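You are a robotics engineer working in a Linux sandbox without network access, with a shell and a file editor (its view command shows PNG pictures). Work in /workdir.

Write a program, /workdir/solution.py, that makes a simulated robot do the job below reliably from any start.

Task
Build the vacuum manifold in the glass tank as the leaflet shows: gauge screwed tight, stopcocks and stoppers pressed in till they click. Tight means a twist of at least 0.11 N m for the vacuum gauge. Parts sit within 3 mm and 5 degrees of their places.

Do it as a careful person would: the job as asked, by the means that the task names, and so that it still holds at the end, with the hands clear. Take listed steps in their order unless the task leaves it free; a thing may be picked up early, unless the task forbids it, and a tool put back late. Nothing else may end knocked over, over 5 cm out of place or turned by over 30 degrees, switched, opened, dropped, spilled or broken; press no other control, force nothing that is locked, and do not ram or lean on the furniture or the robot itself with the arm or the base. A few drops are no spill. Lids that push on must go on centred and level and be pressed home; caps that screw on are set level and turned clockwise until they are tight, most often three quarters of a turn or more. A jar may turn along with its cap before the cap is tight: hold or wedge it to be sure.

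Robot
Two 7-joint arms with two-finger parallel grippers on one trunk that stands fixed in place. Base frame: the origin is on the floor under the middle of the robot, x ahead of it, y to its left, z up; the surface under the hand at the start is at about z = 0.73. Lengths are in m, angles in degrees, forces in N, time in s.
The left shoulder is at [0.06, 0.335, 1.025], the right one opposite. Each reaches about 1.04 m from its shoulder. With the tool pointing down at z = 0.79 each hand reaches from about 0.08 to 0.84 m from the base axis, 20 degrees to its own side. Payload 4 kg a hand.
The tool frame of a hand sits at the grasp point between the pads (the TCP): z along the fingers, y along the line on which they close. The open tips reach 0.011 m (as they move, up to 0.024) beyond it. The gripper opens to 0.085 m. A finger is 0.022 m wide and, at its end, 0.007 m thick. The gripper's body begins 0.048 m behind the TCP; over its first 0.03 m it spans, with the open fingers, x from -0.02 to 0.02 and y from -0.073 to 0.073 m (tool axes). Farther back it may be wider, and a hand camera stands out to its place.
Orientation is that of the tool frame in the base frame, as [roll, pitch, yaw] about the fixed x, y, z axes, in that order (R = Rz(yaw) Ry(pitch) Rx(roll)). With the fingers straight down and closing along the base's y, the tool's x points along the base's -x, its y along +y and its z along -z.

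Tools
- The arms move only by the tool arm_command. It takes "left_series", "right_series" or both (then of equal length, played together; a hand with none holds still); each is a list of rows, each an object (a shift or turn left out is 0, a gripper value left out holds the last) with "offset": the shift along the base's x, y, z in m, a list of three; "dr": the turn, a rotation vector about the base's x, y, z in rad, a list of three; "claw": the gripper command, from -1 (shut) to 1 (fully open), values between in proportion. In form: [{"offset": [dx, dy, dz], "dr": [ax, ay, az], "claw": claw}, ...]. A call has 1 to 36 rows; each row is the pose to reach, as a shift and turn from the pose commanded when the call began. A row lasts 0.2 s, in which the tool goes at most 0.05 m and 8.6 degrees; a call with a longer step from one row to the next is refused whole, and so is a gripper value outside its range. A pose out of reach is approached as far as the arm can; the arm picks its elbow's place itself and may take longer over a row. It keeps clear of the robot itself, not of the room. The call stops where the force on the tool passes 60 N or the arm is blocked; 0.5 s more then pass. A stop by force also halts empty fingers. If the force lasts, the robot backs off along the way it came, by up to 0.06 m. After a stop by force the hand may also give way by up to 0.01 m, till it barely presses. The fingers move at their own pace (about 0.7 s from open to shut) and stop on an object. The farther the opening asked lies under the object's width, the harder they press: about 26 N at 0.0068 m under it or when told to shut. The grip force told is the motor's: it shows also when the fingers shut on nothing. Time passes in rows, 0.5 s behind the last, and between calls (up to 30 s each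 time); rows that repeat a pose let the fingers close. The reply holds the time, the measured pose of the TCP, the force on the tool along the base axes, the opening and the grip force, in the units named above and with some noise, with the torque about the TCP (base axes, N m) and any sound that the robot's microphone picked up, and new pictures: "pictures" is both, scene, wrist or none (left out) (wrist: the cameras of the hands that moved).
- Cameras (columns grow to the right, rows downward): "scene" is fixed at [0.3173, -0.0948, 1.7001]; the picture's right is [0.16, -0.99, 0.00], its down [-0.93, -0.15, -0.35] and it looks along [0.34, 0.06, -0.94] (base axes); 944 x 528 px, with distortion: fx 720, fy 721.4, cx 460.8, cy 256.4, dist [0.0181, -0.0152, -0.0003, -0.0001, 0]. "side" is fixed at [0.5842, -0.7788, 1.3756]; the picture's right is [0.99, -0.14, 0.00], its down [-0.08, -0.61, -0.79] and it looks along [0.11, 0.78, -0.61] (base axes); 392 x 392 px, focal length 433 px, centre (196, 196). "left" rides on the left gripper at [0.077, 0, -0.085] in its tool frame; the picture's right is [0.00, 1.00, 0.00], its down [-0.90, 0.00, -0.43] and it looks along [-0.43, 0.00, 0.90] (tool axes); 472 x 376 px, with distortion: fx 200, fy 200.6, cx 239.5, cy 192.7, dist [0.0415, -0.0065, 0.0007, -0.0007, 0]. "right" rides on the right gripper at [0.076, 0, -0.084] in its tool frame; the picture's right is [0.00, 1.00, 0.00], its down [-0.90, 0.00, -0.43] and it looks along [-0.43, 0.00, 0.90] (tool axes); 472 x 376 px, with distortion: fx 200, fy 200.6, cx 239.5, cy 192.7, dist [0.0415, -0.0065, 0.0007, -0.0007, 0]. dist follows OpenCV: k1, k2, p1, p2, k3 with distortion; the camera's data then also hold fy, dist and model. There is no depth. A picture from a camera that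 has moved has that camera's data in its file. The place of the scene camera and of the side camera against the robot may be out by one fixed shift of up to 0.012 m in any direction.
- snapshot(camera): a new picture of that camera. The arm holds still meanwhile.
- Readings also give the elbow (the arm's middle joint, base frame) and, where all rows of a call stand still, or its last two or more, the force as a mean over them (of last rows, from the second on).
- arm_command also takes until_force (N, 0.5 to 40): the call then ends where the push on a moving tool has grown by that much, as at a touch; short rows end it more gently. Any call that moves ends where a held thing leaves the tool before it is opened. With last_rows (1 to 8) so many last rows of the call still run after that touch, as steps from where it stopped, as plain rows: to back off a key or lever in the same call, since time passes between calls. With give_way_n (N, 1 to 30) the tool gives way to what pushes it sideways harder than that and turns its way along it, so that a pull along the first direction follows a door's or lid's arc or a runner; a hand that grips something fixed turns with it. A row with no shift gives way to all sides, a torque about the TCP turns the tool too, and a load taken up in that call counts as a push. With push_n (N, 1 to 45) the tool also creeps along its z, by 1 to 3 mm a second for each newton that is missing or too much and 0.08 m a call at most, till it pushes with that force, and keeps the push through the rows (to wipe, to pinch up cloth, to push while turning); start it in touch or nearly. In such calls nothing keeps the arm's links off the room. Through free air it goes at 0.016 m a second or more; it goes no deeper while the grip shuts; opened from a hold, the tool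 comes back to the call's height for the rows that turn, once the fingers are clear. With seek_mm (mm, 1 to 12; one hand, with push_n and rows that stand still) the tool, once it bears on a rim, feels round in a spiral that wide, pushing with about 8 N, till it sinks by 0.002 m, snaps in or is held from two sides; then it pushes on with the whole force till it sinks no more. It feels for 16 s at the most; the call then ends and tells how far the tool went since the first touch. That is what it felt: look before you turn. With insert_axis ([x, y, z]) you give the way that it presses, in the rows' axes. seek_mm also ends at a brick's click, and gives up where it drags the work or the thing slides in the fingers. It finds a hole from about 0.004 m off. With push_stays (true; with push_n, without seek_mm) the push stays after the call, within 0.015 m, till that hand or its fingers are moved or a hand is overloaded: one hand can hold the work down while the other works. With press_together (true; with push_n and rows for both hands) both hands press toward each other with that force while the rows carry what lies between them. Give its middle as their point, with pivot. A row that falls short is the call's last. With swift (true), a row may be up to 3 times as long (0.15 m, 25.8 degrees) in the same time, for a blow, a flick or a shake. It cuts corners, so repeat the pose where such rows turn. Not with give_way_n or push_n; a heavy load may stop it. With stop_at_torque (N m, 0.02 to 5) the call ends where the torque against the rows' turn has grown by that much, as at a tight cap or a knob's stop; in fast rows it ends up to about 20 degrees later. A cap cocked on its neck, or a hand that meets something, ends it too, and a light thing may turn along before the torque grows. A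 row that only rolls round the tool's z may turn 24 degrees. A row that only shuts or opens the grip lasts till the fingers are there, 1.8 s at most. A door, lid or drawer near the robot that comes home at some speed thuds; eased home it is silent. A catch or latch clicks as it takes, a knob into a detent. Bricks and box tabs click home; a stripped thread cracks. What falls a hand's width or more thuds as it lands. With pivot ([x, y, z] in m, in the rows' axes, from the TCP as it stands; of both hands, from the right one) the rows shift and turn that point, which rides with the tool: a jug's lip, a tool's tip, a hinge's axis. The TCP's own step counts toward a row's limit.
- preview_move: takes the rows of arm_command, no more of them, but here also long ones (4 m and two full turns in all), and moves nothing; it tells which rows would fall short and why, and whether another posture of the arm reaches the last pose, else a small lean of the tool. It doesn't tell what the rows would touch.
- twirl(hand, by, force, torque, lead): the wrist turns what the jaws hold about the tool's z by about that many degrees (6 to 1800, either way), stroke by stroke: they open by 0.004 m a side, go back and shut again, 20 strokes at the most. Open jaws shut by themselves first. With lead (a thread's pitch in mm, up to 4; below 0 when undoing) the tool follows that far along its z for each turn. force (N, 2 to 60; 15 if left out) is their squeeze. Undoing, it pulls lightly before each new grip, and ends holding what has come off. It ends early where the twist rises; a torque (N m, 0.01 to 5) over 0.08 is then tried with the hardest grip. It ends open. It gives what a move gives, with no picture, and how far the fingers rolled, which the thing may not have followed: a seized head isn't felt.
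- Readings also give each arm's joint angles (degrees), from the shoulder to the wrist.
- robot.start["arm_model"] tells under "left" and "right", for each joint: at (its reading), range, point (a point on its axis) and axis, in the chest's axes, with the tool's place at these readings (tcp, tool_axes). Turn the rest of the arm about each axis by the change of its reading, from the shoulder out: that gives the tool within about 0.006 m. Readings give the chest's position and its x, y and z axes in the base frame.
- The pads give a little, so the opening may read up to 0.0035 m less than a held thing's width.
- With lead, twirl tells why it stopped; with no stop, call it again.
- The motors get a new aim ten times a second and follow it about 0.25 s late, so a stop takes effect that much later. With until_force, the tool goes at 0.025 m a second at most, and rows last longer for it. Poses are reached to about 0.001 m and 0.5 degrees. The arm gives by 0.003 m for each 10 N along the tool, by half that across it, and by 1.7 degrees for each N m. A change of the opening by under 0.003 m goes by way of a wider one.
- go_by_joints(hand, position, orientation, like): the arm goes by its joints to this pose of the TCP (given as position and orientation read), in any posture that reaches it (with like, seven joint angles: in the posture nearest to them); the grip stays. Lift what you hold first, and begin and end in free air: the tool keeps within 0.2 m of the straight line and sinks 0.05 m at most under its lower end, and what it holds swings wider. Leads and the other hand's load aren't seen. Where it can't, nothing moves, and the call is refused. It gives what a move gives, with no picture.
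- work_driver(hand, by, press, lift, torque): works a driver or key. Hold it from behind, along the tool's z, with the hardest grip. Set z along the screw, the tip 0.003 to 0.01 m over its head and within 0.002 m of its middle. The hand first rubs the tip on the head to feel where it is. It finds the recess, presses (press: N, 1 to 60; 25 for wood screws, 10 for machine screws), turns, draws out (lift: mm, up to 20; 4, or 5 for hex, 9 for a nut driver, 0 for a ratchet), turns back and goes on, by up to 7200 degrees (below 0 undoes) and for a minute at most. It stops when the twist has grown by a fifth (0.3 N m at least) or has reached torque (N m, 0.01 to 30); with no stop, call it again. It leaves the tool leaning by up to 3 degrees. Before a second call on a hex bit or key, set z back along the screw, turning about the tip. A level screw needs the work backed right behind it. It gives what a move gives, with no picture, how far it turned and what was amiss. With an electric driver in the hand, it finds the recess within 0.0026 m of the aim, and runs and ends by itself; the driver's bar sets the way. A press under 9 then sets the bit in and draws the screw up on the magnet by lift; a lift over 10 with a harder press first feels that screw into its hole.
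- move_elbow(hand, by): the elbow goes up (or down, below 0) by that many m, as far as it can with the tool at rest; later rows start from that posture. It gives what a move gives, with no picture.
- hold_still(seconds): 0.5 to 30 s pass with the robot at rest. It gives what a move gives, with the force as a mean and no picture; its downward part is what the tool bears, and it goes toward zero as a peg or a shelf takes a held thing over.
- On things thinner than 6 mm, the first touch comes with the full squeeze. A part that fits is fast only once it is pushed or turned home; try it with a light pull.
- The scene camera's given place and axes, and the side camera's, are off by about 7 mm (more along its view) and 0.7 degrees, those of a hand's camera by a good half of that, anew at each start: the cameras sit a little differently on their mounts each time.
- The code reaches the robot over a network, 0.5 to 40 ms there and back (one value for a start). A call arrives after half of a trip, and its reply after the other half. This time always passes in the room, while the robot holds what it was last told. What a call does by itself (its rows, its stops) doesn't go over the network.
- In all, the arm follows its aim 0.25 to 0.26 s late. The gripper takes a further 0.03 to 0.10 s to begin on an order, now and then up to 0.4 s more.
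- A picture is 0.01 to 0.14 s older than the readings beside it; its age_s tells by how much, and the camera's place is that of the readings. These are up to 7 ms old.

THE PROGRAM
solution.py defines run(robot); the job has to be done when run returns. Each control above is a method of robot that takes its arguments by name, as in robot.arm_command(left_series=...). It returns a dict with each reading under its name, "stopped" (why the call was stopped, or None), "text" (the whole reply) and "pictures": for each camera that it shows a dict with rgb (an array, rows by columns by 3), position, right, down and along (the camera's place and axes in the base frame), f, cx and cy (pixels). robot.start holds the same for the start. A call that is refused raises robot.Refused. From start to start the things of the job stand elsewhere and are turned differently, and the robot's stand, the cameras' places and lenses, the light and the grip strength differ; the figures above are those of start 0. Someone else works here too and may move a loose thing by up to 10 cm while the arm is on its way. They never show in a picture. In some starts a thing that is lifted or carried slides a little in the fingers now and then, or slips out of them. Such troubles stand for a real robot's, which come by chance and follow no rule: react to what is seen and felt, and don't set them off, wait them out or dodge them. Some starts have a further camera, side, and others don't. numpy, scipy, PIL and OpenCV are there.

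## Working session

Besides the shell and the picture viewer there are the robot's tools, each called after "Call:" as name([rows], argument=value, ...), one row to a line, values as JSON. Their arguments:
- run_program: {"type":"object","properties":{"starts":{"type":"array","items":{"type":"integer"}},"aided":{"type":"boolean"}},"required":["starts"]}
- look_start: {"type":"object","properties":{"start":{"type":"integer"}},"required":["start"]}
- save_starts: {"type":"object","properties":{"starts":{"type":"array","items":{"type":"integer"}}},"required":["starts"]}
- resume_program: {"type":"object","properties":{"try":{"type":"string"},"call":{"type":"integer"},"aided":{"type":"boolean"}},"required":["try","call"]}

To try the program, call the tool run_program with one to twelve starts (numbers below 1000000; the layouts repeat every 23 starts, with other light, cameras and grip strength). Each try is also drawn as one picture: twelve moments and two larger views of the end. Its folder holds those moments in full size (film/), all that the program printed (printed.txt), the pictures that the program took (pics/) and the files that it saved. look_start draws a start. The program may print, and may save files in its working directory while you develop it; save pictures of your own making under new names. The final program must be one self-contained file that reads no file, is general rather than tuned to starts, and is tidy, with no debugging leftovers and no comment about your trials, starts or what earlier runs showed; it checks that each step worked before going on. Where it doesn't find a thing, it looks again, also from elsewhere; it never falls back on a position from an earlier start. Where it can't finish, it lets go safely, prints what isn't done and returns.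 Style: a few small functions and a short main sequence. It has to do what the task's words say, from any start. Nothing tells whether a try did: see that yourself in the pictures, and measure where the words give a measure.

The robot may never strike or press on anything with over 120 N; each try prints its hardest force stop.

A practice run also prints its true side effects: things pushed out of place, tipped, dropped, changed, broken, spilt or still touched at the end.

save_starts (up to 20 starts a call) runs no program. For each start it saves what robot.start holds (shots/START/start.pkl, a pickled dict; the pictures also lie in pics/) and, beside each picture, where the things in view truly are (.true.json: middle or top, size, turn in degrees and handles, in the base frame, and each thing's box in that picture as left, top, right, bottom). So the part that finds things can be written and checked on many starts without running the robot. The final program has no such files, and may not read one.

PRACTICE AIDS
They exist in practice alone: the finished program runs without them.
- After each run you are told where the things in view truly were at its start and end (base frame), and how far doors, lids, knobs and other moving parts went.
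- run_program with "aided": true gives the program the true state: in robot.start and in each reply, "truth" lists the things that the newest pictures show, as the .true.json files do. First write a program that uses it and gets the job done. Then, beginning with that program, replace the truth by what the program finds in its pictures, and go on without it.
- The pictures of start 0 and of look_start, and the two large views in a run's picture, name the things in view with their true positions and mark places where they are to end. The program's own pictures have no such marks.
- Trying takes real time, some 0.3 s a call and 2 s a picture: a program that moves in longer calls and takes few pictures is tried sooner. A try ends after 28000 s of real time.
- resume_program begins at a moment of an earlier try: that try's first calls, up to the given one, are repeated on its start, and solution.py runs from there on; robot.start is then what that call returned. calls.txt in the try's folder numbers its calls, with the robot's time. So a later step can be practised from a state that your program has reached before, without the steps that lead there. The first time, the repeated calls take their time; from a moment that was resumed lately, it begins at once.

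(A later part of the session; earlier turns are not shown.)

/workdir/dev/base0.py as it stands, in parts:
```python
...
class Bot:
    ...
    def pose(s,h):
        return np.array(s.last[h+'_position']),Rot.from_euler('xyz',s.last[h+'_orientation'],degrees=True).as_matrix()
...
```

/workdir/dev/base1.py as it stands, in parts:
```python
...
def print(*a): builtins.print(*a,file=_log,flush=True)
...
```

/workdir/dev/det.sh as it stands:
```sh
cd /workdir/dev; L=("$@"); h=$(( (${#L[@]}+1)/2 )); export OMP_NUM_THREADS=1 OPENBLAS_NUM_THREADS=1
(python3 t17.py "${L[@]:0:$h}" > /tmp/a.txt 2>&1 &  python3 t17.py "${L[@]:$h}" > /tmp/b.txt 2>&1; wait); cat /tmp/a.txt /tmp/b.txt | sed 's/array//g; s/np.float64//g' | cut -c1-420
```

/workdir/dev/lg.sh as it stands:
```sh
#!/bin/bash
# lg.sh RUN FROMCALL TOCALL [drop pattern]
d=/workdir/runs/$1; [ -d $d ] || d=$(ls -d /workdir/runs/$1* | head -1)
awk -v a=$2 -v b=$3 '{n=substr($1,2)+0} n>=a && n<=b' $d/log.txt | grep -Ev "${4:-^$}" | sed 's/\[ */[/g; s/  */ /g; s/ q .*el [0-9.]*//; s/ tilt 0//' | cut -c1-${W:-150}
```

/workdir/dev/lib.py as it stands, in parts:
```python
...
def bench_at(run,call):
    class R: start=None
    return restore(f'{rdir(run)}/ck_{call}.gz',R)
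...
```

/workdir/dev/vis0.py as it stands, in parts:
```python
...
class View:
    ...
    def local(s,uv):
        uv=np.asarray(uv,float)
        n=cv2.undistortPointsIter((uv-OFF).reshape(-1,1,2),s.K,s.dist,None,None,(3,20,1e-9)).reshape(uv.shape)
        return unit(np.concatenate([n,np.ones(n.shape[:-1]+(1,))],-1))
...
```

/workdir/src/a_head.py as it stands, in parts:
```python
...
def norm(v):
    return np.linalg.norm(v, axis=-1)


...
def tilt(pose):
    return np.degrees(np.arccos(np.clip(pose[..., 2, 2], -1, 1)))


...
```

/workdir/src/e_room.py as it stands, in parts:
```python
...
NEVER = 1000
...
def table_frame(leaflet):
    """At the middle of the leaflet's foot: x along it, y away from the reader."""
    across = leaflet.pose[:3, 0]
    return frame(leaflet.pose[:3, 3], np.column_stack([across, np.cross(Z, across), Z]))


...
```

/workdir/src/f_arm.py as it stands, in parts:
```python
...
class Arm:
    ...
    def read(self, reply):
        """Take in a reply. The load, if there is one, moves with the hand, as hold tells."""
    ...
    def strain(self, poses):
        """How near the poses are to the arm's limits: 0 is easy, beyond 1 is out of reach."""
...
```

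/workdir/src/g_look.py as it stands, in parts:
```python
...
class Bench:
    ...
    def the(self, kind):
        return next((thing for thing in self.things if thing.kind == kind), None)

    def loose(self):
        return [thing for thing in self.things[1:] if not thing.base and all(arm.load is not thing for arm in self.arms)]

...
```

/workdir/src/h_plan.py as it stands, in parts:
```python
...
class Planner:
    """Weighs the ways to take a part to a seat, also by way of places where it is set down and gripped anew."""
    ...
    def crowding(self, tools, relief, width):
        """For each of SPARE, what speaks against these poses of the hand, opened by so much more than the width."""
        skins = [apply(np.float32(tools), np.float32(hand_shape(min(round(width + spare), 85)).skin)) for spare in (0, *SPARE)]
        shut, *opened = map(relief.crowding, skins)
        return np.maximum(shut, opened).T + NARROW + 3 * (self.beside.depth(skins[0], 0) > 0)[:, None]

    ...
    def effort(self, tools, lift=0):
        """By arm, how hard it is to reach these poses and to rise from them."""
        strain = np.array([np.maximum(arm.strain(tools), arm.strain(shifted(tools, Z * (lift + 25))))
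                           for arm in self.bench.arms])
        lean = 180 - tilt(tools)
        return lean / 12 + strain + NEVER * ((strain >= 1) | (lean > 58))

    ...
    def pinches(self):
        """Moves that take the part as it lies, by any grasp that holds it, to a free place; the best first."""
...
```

```bash
cd /workdir; W=260 bash dev/lg.sh 038_start20 73 76 | head -12; W=260 bash dev/lg.sh 038_start20 886 890 | head; cat > dev/t67.py <<'E'
exec(open('/workdir/dev/lib.py').read())
run='038_start20'
for ck in (91,887):
    b,seats=bench_at(run,ck); b.blocked=[]
    t=min(b.loose(),key=lambda t:norm(t.middle-[796,-34,739])); P=Planner(b,t)
    print(t.middle,'pickups',np.sort(P.pickups.ravel())[:6],'tank',b.the('tank').middle, 'leaflet',b.things[0].pose[:3,3],local(table_frame(b.things[0]),t.middle),local(b.the('tank').pose,t.middle))
    tools=t.pose@P.tools; e=P.effort(tools); c=P.crowding(tools.reshape(-1,4,4),P.now,P.width).min(1).reshape(tools.shape[:2])+P.own
    ok=c<NEVER
    st=np.array([a.strain(tools) for a in b.arms]).min(0)
    rows=sorted((round(st[i,j],2),i*15,round(180-tilt(tools[i,j])),round(c[i,j],1)) for i,j in np.argwhere(ok))
    print(len(rows),rows[:8])
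    print([(m.arm.hand,round(m.cost,1),m.width,round(180-tilt(t.pose@m.grasp))) for m in itertools.islice(P.pinches(),5)])
E
python3 dev/t67.py | sed 's/np.float64//g; s/np.int64//g'
```

```text
[73 140] snap 25 right
[73 140] found stopper [793.8 -221.5 738.8] 88 0.58 [1.1 16.7 2.7] T?
[73 140] TROUBLE there is no way to move the stopper aside
[75 147] r arm 6 p [758.2 -96.1 862.5] w 85.4 F [0.1, -0.4, 0.7] Mz 0.0
[76 147] snap 26 right
[886 1385] r arm 5 p [670.9 -31.7 994. ] w 39.8 F [-0.3, 0.7, 0.2] Mz -0.02
[887 1385] snap 158 right
[887 1385] placed stopper 0.71 True [-0.2 0.7 0. ] [0. 0. 0.] T?
[887 1385] CHECKPOINT 887
[887 1385] TROUBLE there is no way to take the stopper to its place
[889 1389] r arm 10 p [780.5 -97.4 864.8] w 39.8 F [0.2, 0.6, -0.8] Mz -0.01
[890 1389] snap 159 right
[796.29 -34.34 739.3 ] pickups [1002.61 1002.61 1002.67 1002.67 1002.78 1002.78] tank [656.   -12.62 778.  ] leaflet [750.36  81.73 730.  ] [114.66 -49.35   9.3 ] [114.45  83.99   9.3 ]
315 [((1.55), (15), 8, (2.2)), ((1.55), (15), 8, (3.1)), ((1.55), (195), 8, (2.2)), ((1.55), (195), 8, (3.1)), ((1.55), (210), 8, (2.2)), ((1.55), (210), 8, (3.1)), ((1.56), (15), 8, (6.5)), ((1.56), (195), 8, (1.4))]
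[]
[796.29 -34.34 739.3 ] pickups [1002.61 1002.61 1002.67 1002.67 1002.78 1002.78] tank [655.91 -12.72 778.  ] leaflet [750.36  81.73 730.  ] [114.66 -49.35   9.3 ] [114.65  83.84   9.3 ]
234 [((1.7), (90), 35, (8.4)), ((1.71), (60), 8, (8.2)), ((1.71), (90), 35, (8.0)), ((1.71), (240), 8, (8.2)), ((1.72), (60), 8, (3.0)), ((1.72), (60), 8, (7.3)), ((1.72), (240), 8, (3.0)), ((1.72), (240), 8, (7.3))]
[]
```

```bash
cd /workdir; python3 -c "
import cv2,glob
f=sorted(glob.glob('runs/038_start20/film/*'))
a=cv2.imread(f[-1]); print(a.shape); cv2.imwrite('pics/a.png',cv2.resize(a,None,fx=1.4,fy=1.4,interpolation=cv2.INTER_CUBIC))"
```

```text
(400, 640, 3)
```

View /workdir/pics/a.png

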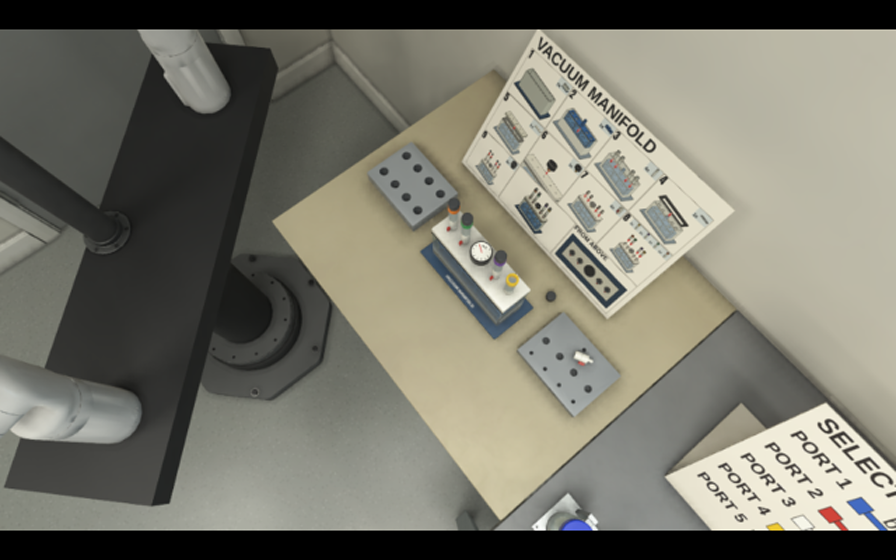

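```bash
cd /workdir; wc -l src/*.py; cat src/a_head.py src/b_model.py
```

```text
    90 src/a_head.py
   277 src/b_model.py
   202 src/c_view.py
   228 src/d_find.py
    79 src/e_room.py
   201 src/f_arm.py
   216 src/g_look.py
   194 src/h_plan.py
   246 src/i_act.py
   224 src/j_job.py
  1957 total
"""Build the vacuum manifold. Lengths are in mm, angles in degrees, poses are 4 x 4 matrices."""
import contextlib
import copy
import functools
import itertools
import re
from collections import Counter, namedtuple

import cv2
import numpy as np
from numpy.linalg import inv
from scipy import ndimage
from scipy.optimize import least_squares
from scipy.spatial import KDTree
from scipy.spatial.transform import Rotation, Slerp

X, Y, Z = np.eye(3)
HANDS = {'left': 1, 'right': -1}


# ---------------------------------------------------------------- geometry

def norm(v):
    return np.linalg.norm(v, axis=-1)


def unit(v):
    return np.asarray(v, float) / np.maximum(norm(v), 1e-9)[..., None]


def turn(vector):
    return Rotation.from_rotvec(vector, degrees=True).as_matrix()


def turn_of(matrix):
    return Rotation.from_matrix(matrix).as_rotvec(degrees=True)


def frame(place=(0, 0, 0), axes=np.eye(3)):
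    pose = np.zeros((*np.broadcast_shapes(np.shape(place)[:-1], np.shape(axes)[:-2]), 4, 4))
    pose[..., :3, :3], pose[..., :3, 3], pose[..., 3, 3] = axes, place, 1
    return pose


def shifted(pose, by):
    return frame(by) @ pose


def turned(pose, vector, about):
    return frame(about, turn(vector)) @ shifted(pose, -np.asarray(about))


def apply(pose, points):
    place = pose[..., None, :3, 3] if np.ndim(points) > 1 else pose[..., :3, 3]
    return points @ np.swapaxes(pose[..., :3, :3], -1, -2) + place


def local(pose, points):
    return apply(inv(pose), points)


def tilt(pose):
    return np.degrees(np.arccos(np.clip(pose[..., 2, 2], -1, 1)))


def gap(a, b):
    """The shift and the turn that lead from pose a to pose b."""
    return b[..., :3, 3] - a[..., :3, 3], turn_of(b[..., :3, :3] @ np.swapaxes(a[..., :3, :3], -1, -2))


def ramp(value, low, high):
    return np.clip((value - low) / (high - low), 0, 1)


def bearing(v):
    return np.degrees(np.arctan2(v[..., 1], v[..., 0]))


def heading(degrees):
    a = np.radians(degrees)
    return np.stack([np.cos(a), np.sin(a), 0 * a], -1)


def spread(low, high, step):
    return np.linspace(low, high, int(np.ceil(abs(high - low) / step)) + 1)


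def lattice(*ranges):
    return np.stack(np.meshgrid(*ranges, indexing='ij'), -1).reshape(-1, len(ranges))


# ---------------------------------------------------------------- shapes of the parts

Solid = namedtuple('Solid', 'round middle half colour')
UNSEEN = ('glass', 'bevel')
CLEAR = (*UNSEEN, 'tube')
DIRECTIONS = unit(heading(np.arange(300) * 137.5) + Z * np.tan(np.arcsin(np.linspace(-0.997, 0.997, 300)))[:, None])


def rod(width, low, high, colour):
    return Solid(True, Z * (low + high) / 2, np.array([width, width, high - low]) / 2, colour)


def block(length, width, low, high, colour, x=0, y=0):
    return Solid(False, np.array([x, y, (low + high) / 2]), np.array([length, width, high - low]) / 2, colour)


def walls(length, width, thick, low, high, colour):
    return [part for s in (-1, 1) for part in (
        block(length, thick, low, high, colour, y=s * (width - thick) / 2),
        block(thick, width, low, high, colour, x=s * (length - thick) / 2))]


def distance_to(solid, points):
    out = np.abs(points - solid.middle)
    if solid.round:
        out = np.stack([norm(out[..., :2]), out[..., 2]], -1) - solid.half[1:]
    else:
        out = out - solid.half
    return norm(np.maximum(out, 0)) + np.minimum(out.max(-1), 0)


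def ray_hit(solid, origin, rays):
    """How far along each ray it enters the solid; infinite for a miss."""
    o, d = origin - solid.middle, np.where(np.abs(rays) < 1e-9, 1e-9, rays)
    enter, leave = (-np.sign(d) * solid.half - o) / d, (np.sign(d) * solid.half - o) / d
    enter, leave = enter.max(-1), leave.min(-1)
    if solid.round:
        a, b = np.sum(d[:, :2] ** 2, -1), d[:, :2] @ o[:2]
        root = np.sqrt(np.maximum(b * b - a * (o[:2] @ o[:2] - solid.half[0] ** 2), 0))
        enter, leave = np.maximum(enter, (-b - root) / a), np.minimum(leave, (-b + root) / a)
    return np.where((enter < leave) & (enter > 0), enter, np.inf)


def ring(radius, step):
    return heading(np.linspace(0, 360, max(8, int(6.3 * radius / step)), endpoint=False))


def edges_of(solid, step):
    """Rows of a point on an edge and the outward normals of the two faces that meet there."""
    if solid.round:
        return [(solid.middle + out * solid.half + Z * s * solid.half, out, Z * s)
                for s in (-1, 1) for out in ring(solid.half[0], step)]
    rows = []
    for (a, b, along), s, t in itertools.product(((X, Y, Z), (Y, Z, X), (Z, X, Y)), (-1, 1), (-1, 1)):
        for u in spread(-1, 1, step / (solid.half @ along))[1:-1]:
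            rows.append((solid.middle + (s * a + t * b + u * along) * solid.half, s * a, t * b))
    return rows


def skin_of(solid, step):
    """Rows of a point on the surface and the outward normal there."""
    if solid.round:
        sides = [(solid.middle + (out + Z * u) * solid.half, out) for out in ring(solid.half[0], step)
                 for u in spread(-1, 1, step / solid.half[2])]
        return sides + [(solid.middle + (out * r + Z * s) * solid.half, Z * s) for s in (-1, 1)
                        for r in spread(0, 1, step / solid.half[0])[1:] for out in ring(r * solid.half[0], step)]
    cells = lattice(*[spread(-1, 1, step / half) for half in solid.half])
    return [(solid.middle + cell * solid.half, out) for out in np.r_[np.eye(3), -np.eye(3)]
            for cell in cells[cells @ out > 0.999]]


class Shape:
    """Solids stacked along z from the foot, and holes (x, y, z, width) that show as circles."""

    def __init__(self, solids, holes=()):
        self.solids, self.holes = solids, np.reshape(holes, (-1, 4))
        self.opaque = [s for s in solids if s.colour not in CLEAR]
        self.height = max(s.middle[2] + s.half[2] for s in solids)
        self.middle = Z * self.height / 2
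        self.radius = max(norm(np.abs(s.middle - self.middle) + s.half * [1, not s.round, 1]) for s in solids)
        self.small = self.radius < 50
        drawn = [s for s in solids if s.colour not in UNSEEN]
        point, a, b = np.moveaxis([row for s in drawn for row in edges_of(s, 2 if self.small else 5)], 1, 0)
        real = self.outside(point + (a - b) * 0.2, drawn) & self.outside(point + (b - a) * 0.2, drawn)
        rims = [(hole[:3] + out * hole[3] / 2, np.cross(Z, out)) for hole in self.holes for out in ring(hole[3] / 2, 3)]
        self.edges = np.concatenate([np.stack([point, np.cross(a, b)], 1)[real], np.reshape(rims, (-1, 2, 3))])
        rows = [(s.colour, *row) for s in solids for row in skin_of(s, 2.5 if self.small else 4)]
        colours, point, out = map(np.array, zip(*rows))
        bare = self.outside(point + out * 0.2, solids)
        self.skin, self.normals, self.colours = point[bare], out[bare], colours[bare]
        telling = ~np.isin(self.colours, (*UNSEEN, 'frit'))
        for hole in self.holes:
            telling &= (norm(self.skin[:, :2] - hole[:2]) > hole[3] / 2 + 0.5) | (self.skin[:, 2] < hole[2] - 0.1)
        some = np.random.default_rng(0).permutation(np.flatnonzero(telling))[:300]
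        self.patches, self.patch_normals, self.patch_colours = self.skin[some], self.normals[some], self.colours[some]

    @staticmethod
    def outside(points, solids):
        return np.all([distance_to(s, points) > 0 for s in solids], 0)

    def facing(self):
        """For each of DIRECTIONS, how much of each patch shows from there."""
        return np.array([np.maximum(self.patch_normals @ way, 0) * ~hidden(way * 400, self.patches, [Thing('', frame(), self)])
                         for way in DIRECTIONS])

    def outline(self, eye):
        """Points and directions of the edges, with the flanks of round solids as seen from the eye."""
        side = unit(np.cross(Z, eye))
        flanks = [(s.middle + (side * sign + Z * u) * s.half, Z) for s in self.solids if s.round
                  for sign in (-1, 1) for u in spread(-1, 1, 2 / s.half[2])[1:-1]]
        return np.moveaxis(np.concatenate([self.edges, np.reshape(flanks, (-1, 2, 3))]), 1, 0)


def cartridge(colour):
    return Shape([rod(5.6, 0, 11.2, 'tube'), rod(14, 10, 11.2, 'bevel'), rod(16, 11.2, 27.5, 'frit'),
                  rod(16, 27.5, 61.5, 'tube'), rod(19.2, 61.5, 69.8, colour)], [(0, 0, 69.8, 12.4)])


PORTS = (-73, -40, 40, 73)
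STAND_ROW = (-54, -18, 18, 54)
STANDS = {'tube stand': 3.5, 'parts stand': 6.7}
CARTRIDGES = ('orange', 'green', 'purple', 'yellow')
SHAPES = {
    'tank': Shape([block(220, 96, 0, 4, 'navy'), *walls(190, 60, 7, 4, 96, 'glass')]),
    'rack': Shape([block(173, 42.4, 0, 46, 'blue'), rod(14, 46, 79.5, 'blue')], [(x, 0, 46, 16.7) for x in PORTS]),
    'gasket': Shape([*walls(190, 60, 10.5, 6, 11, 'dark'), *walls(175, 45, 3, 0, 6, 'dark')]),
    'cover': Shape([block(190, 60, 5, 18, 'white'), block(167, 37, 0, 5, 'white')],
                   [(x, 0, 18, 6) for x in (0, *PORTS)]),
    'tube stand': Shape([block(148.5, 112, 0, 27, 'grey')], [(x, y, 27, 17) for y in (-28, 28) for x in STAND_ROW]),
    'parts stand': Shape([block(148.5, 111, 0, 15, 'grey')],
                         [(x, y, 15, d) for y, d in ((-4.2, 12.6), (-39.2, 6)) for x in STAND_ROW] + [(0, 38, 15, 6)]),
    'tube': Shape([rod(12, 0, 4.5, 'bevel'), rod(16, 4.5, 75, 'tube')]),
    'gauge': Shape([rod(5.6, 0, 8, 'brass'), rod(13.2, 8, 20, 'brass'), rod(32, 20, 23.3, 'dark'),
                    rod(37.7, 23.3, 39.6, 'dark'), rod(33.8, 39.6, 40, 'white')]),
    'stopcock': Shape([rod(5.6, 0, 9, 'white'), rod(14.5, 9, 33, 'white'), block(3.5, 7, 11.8, 22.2, 'red', y=-9.2)],
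                      [(0, 0, 33, 6.6)]),
    'stopper': Shape([rod(10.4, 0, 1.3, 'bevel'), rod(11, 1.3, 8.2, 'dark'), rod(16, 7, 8.2, 'bevel'), rod(17.7, 8.2, 18.6, 'dark')]),
    **{colour: cartridge(colour) for colour in CARTRIDGES},
}


class Hull:
    """A shape that is only ever in the way: its solids and points on them."""
    small, holes = False, ()

    def __init__(self, solids, steps):
        self.solids = self.opaque = solids
        skin = np.array([point for s, step in zip(solids, steps) for point, _ in skin_of(s, step)])
        self.skin = np.unique(skin[np.min([distance_to(s, skin) for s in solids], 0) > -0.1].round(1), axis=0)
        self.middle = (self.skin.min(0) + self.skin.max(0)) / 2
        self.radius = norm(self.skin - self.middle).max()


def fingertip(opening):
    """How far the tips reach beyond the tool's origin."""
    return np.sqrt(57.5 ** 2 - (opening / 2 - 5.7) ** 2) - 33


@functools.cache
def hand_shape(opening):
    tip = fingertip(opening)
    fingers = [block(width, thick, tip - 38, tip - back, 'hand', y=side * (opening + thick) / 2)
               for width, thick, back in ((22, 7.5, 0), (16, 13, 7), (28, 22, 30)) for side in (-1, 1)]
    body = [block(40, opening + 66, tip - 60, tip - 36, 'hand'), block(40, max(132, opening + 62), -101, tip - 55, 'hand'),
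            block(24, 40, -120, -79, 'hand', x=-47), block(39, 30, -115, -80, 'hand', x=81.5),
            block(88, 92, -166, -141, 'hand', x=44), rod(76, -141, -95, 'hand'), rod(94, -360, -141, 'hand')]
    return Hull(fingers + body, [4] * 6 + [8] + [10] * 3 + [14, 14, 20])


class Thing:
    def __init__(self, kind, pose, shape=None):
        self.kind, self.pose, self.shape = kind, pose, shape or SHAPES[kind]
        self.score, self.exact, self.seat = 1, True, None

    @property
    def base(self):
        """The thing that this one has been fitted to."""
        return self.seat and self.seat.footing

    @property
    def skin(self):
        return apply(self.pose, self.shape.skin)

    @property
    def middle(self):
        return apply(self.pose, self.shape.middle)

    def hits(self, eye, rays, solids):
        """For each of these solids, how far from the eye each ray enters it."""
        eye, rays = local(self.pose, eye), rays @ self.pose[:3, :3]
        return np.reshape([ray_hit(s, eye, rays) for s in solids], (len(solids), len(rays)))


def hidden(eye, points, things):
    """Which of the points the things hide from the eye."""
    rays, far = unit(points - eye), norm(points - eye)
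    result = np.zeros(len(points), bool)
    for thing in things:
        near = norm(np.cross(rays, thing.middle - eye)) < thing.shape.radius
        if near.any():
            result[near] |= (thing.hits(eye, rays[near], thing.shape.opaque) < far[near] - 0.7).any(0)
    return result


MARKS = {'gauge': [('white', Z * 40, 32), ('dark', Z * 30, 36), ('brass', Z * 11, 12)],
         'stopcock': [('white', Z * 25, 13), ('red', [0, -10, 17], 7)],
         'stopper': [('dark', Z * 12, 18)], 'tube': [('tube', Z * 37, 18)],
         **{colour: [(colour, Z * 66, 16)] for colour in CARTRIDGES}}
TABLE = 730


def spins(kind, step=15):
    """The turns about its own axis at which a part looks different."""
    return frame(axes=turn(np.outer(range(0, 360 if kind == 'stopcock' else 1, step), Z)))


def set_down(kind, axes):
    return frame(Z * -(SHAPES[kind].skin @ axes[2]).min(), axes)


@functools.cache
def resting_poses(kind):
    """The ways in which a small part can rest on a level surface at z = 0."""
    poses = [set_down(kind, turn(X * lean) @ spin[:3, :3]) for lean in (0, 180) for spin in spins(kind)]
    rolls = (0, 70, 125, 180, 235, 290) if kind == 'stopcock' else (0,)
    for lean, roll, angle in itertools.product((65, 90) if kind == 'gauge' else (90,), rolls, range(0, 360, 15)):
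        poses.append(set_down(kind, turn(Z * angle) @ turn(X * lean) @ turn(Z * roll)))
    return poses


def homes(stand, kind, play=10):
    """The poses, in the stand's frame, in which such a part can stand in its holes with at most this play."""
    skin, poses = SHAPES[kind].skin, []
    for x, y, top, width in stand.shape.holes if stand.kind in STANDS else ():
        out = norm(skin[:, :2]) * 2
        stem = skin[out > width, 2].min(initial=top)
        if stem > 3 and width - out[skin[:, 2] < stem].max() < play:
            poses.append(frame((x, y, max(top - stem, STANDS[stand.kind]))))
    return poses


def family(kind):
    return 'cartridge' if kind in CARTRIDGES else kind


def support(point, things):
    """The height of the surface under a point."""
    falls = [t.hits(point + Z * 5, -Z[None], t.shape.opaque).min(initial=np.inf) for t in things
             if not t.shape.small and t.kind != 'leaflet']
    return max(TABLE, point[2] + 5 - min(falls, default=np.inf))


def overlap(a, b):
    """Whether a takes up room that b has, leaving aside b's holes."""
    if norm(a.middle - b.middle) > a.shape.radius + b.shape.radius:
        return False
    points = local(b.pose, apply(a.pose, a.shape.skin - a.shape.normals * 2))
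    inside = np.min([distance_to(s, points) for s in b.shape.solids], 0) < 0
    for hole in b.shape.holes[:0 if b.shape.small else None]:
        inside &= norm(points[:, :2] - hole[:2]) > hole[3] / 2 + 1
    return inside.mean() > 0.06


def motions(shifts=(), turns=()):
    """Rows of a shift and a turn: the ways in which a fit may move a thing, each as long as is usual for it."""
    return np.array([[*shift, 0, 0, 0] for shift in shifts] + [[0, 0, 0, *turning] for turning in turns], float)


def slack_of(thing):
    """The motions of a thing that rests where it is."""
    axis = thing.pose[:3, 2]
    spin = axis * 15 * (thing.kind == 'stopcock' or not thing.shape.small)
    if abs(axis[2]) > 0.99:
        return motions([X * 10, Y * 10], [spin])
    return motions([X * 10, Y * 10, Z], [Z * 20, np.cross(Z, axis) * 8, spin])
```

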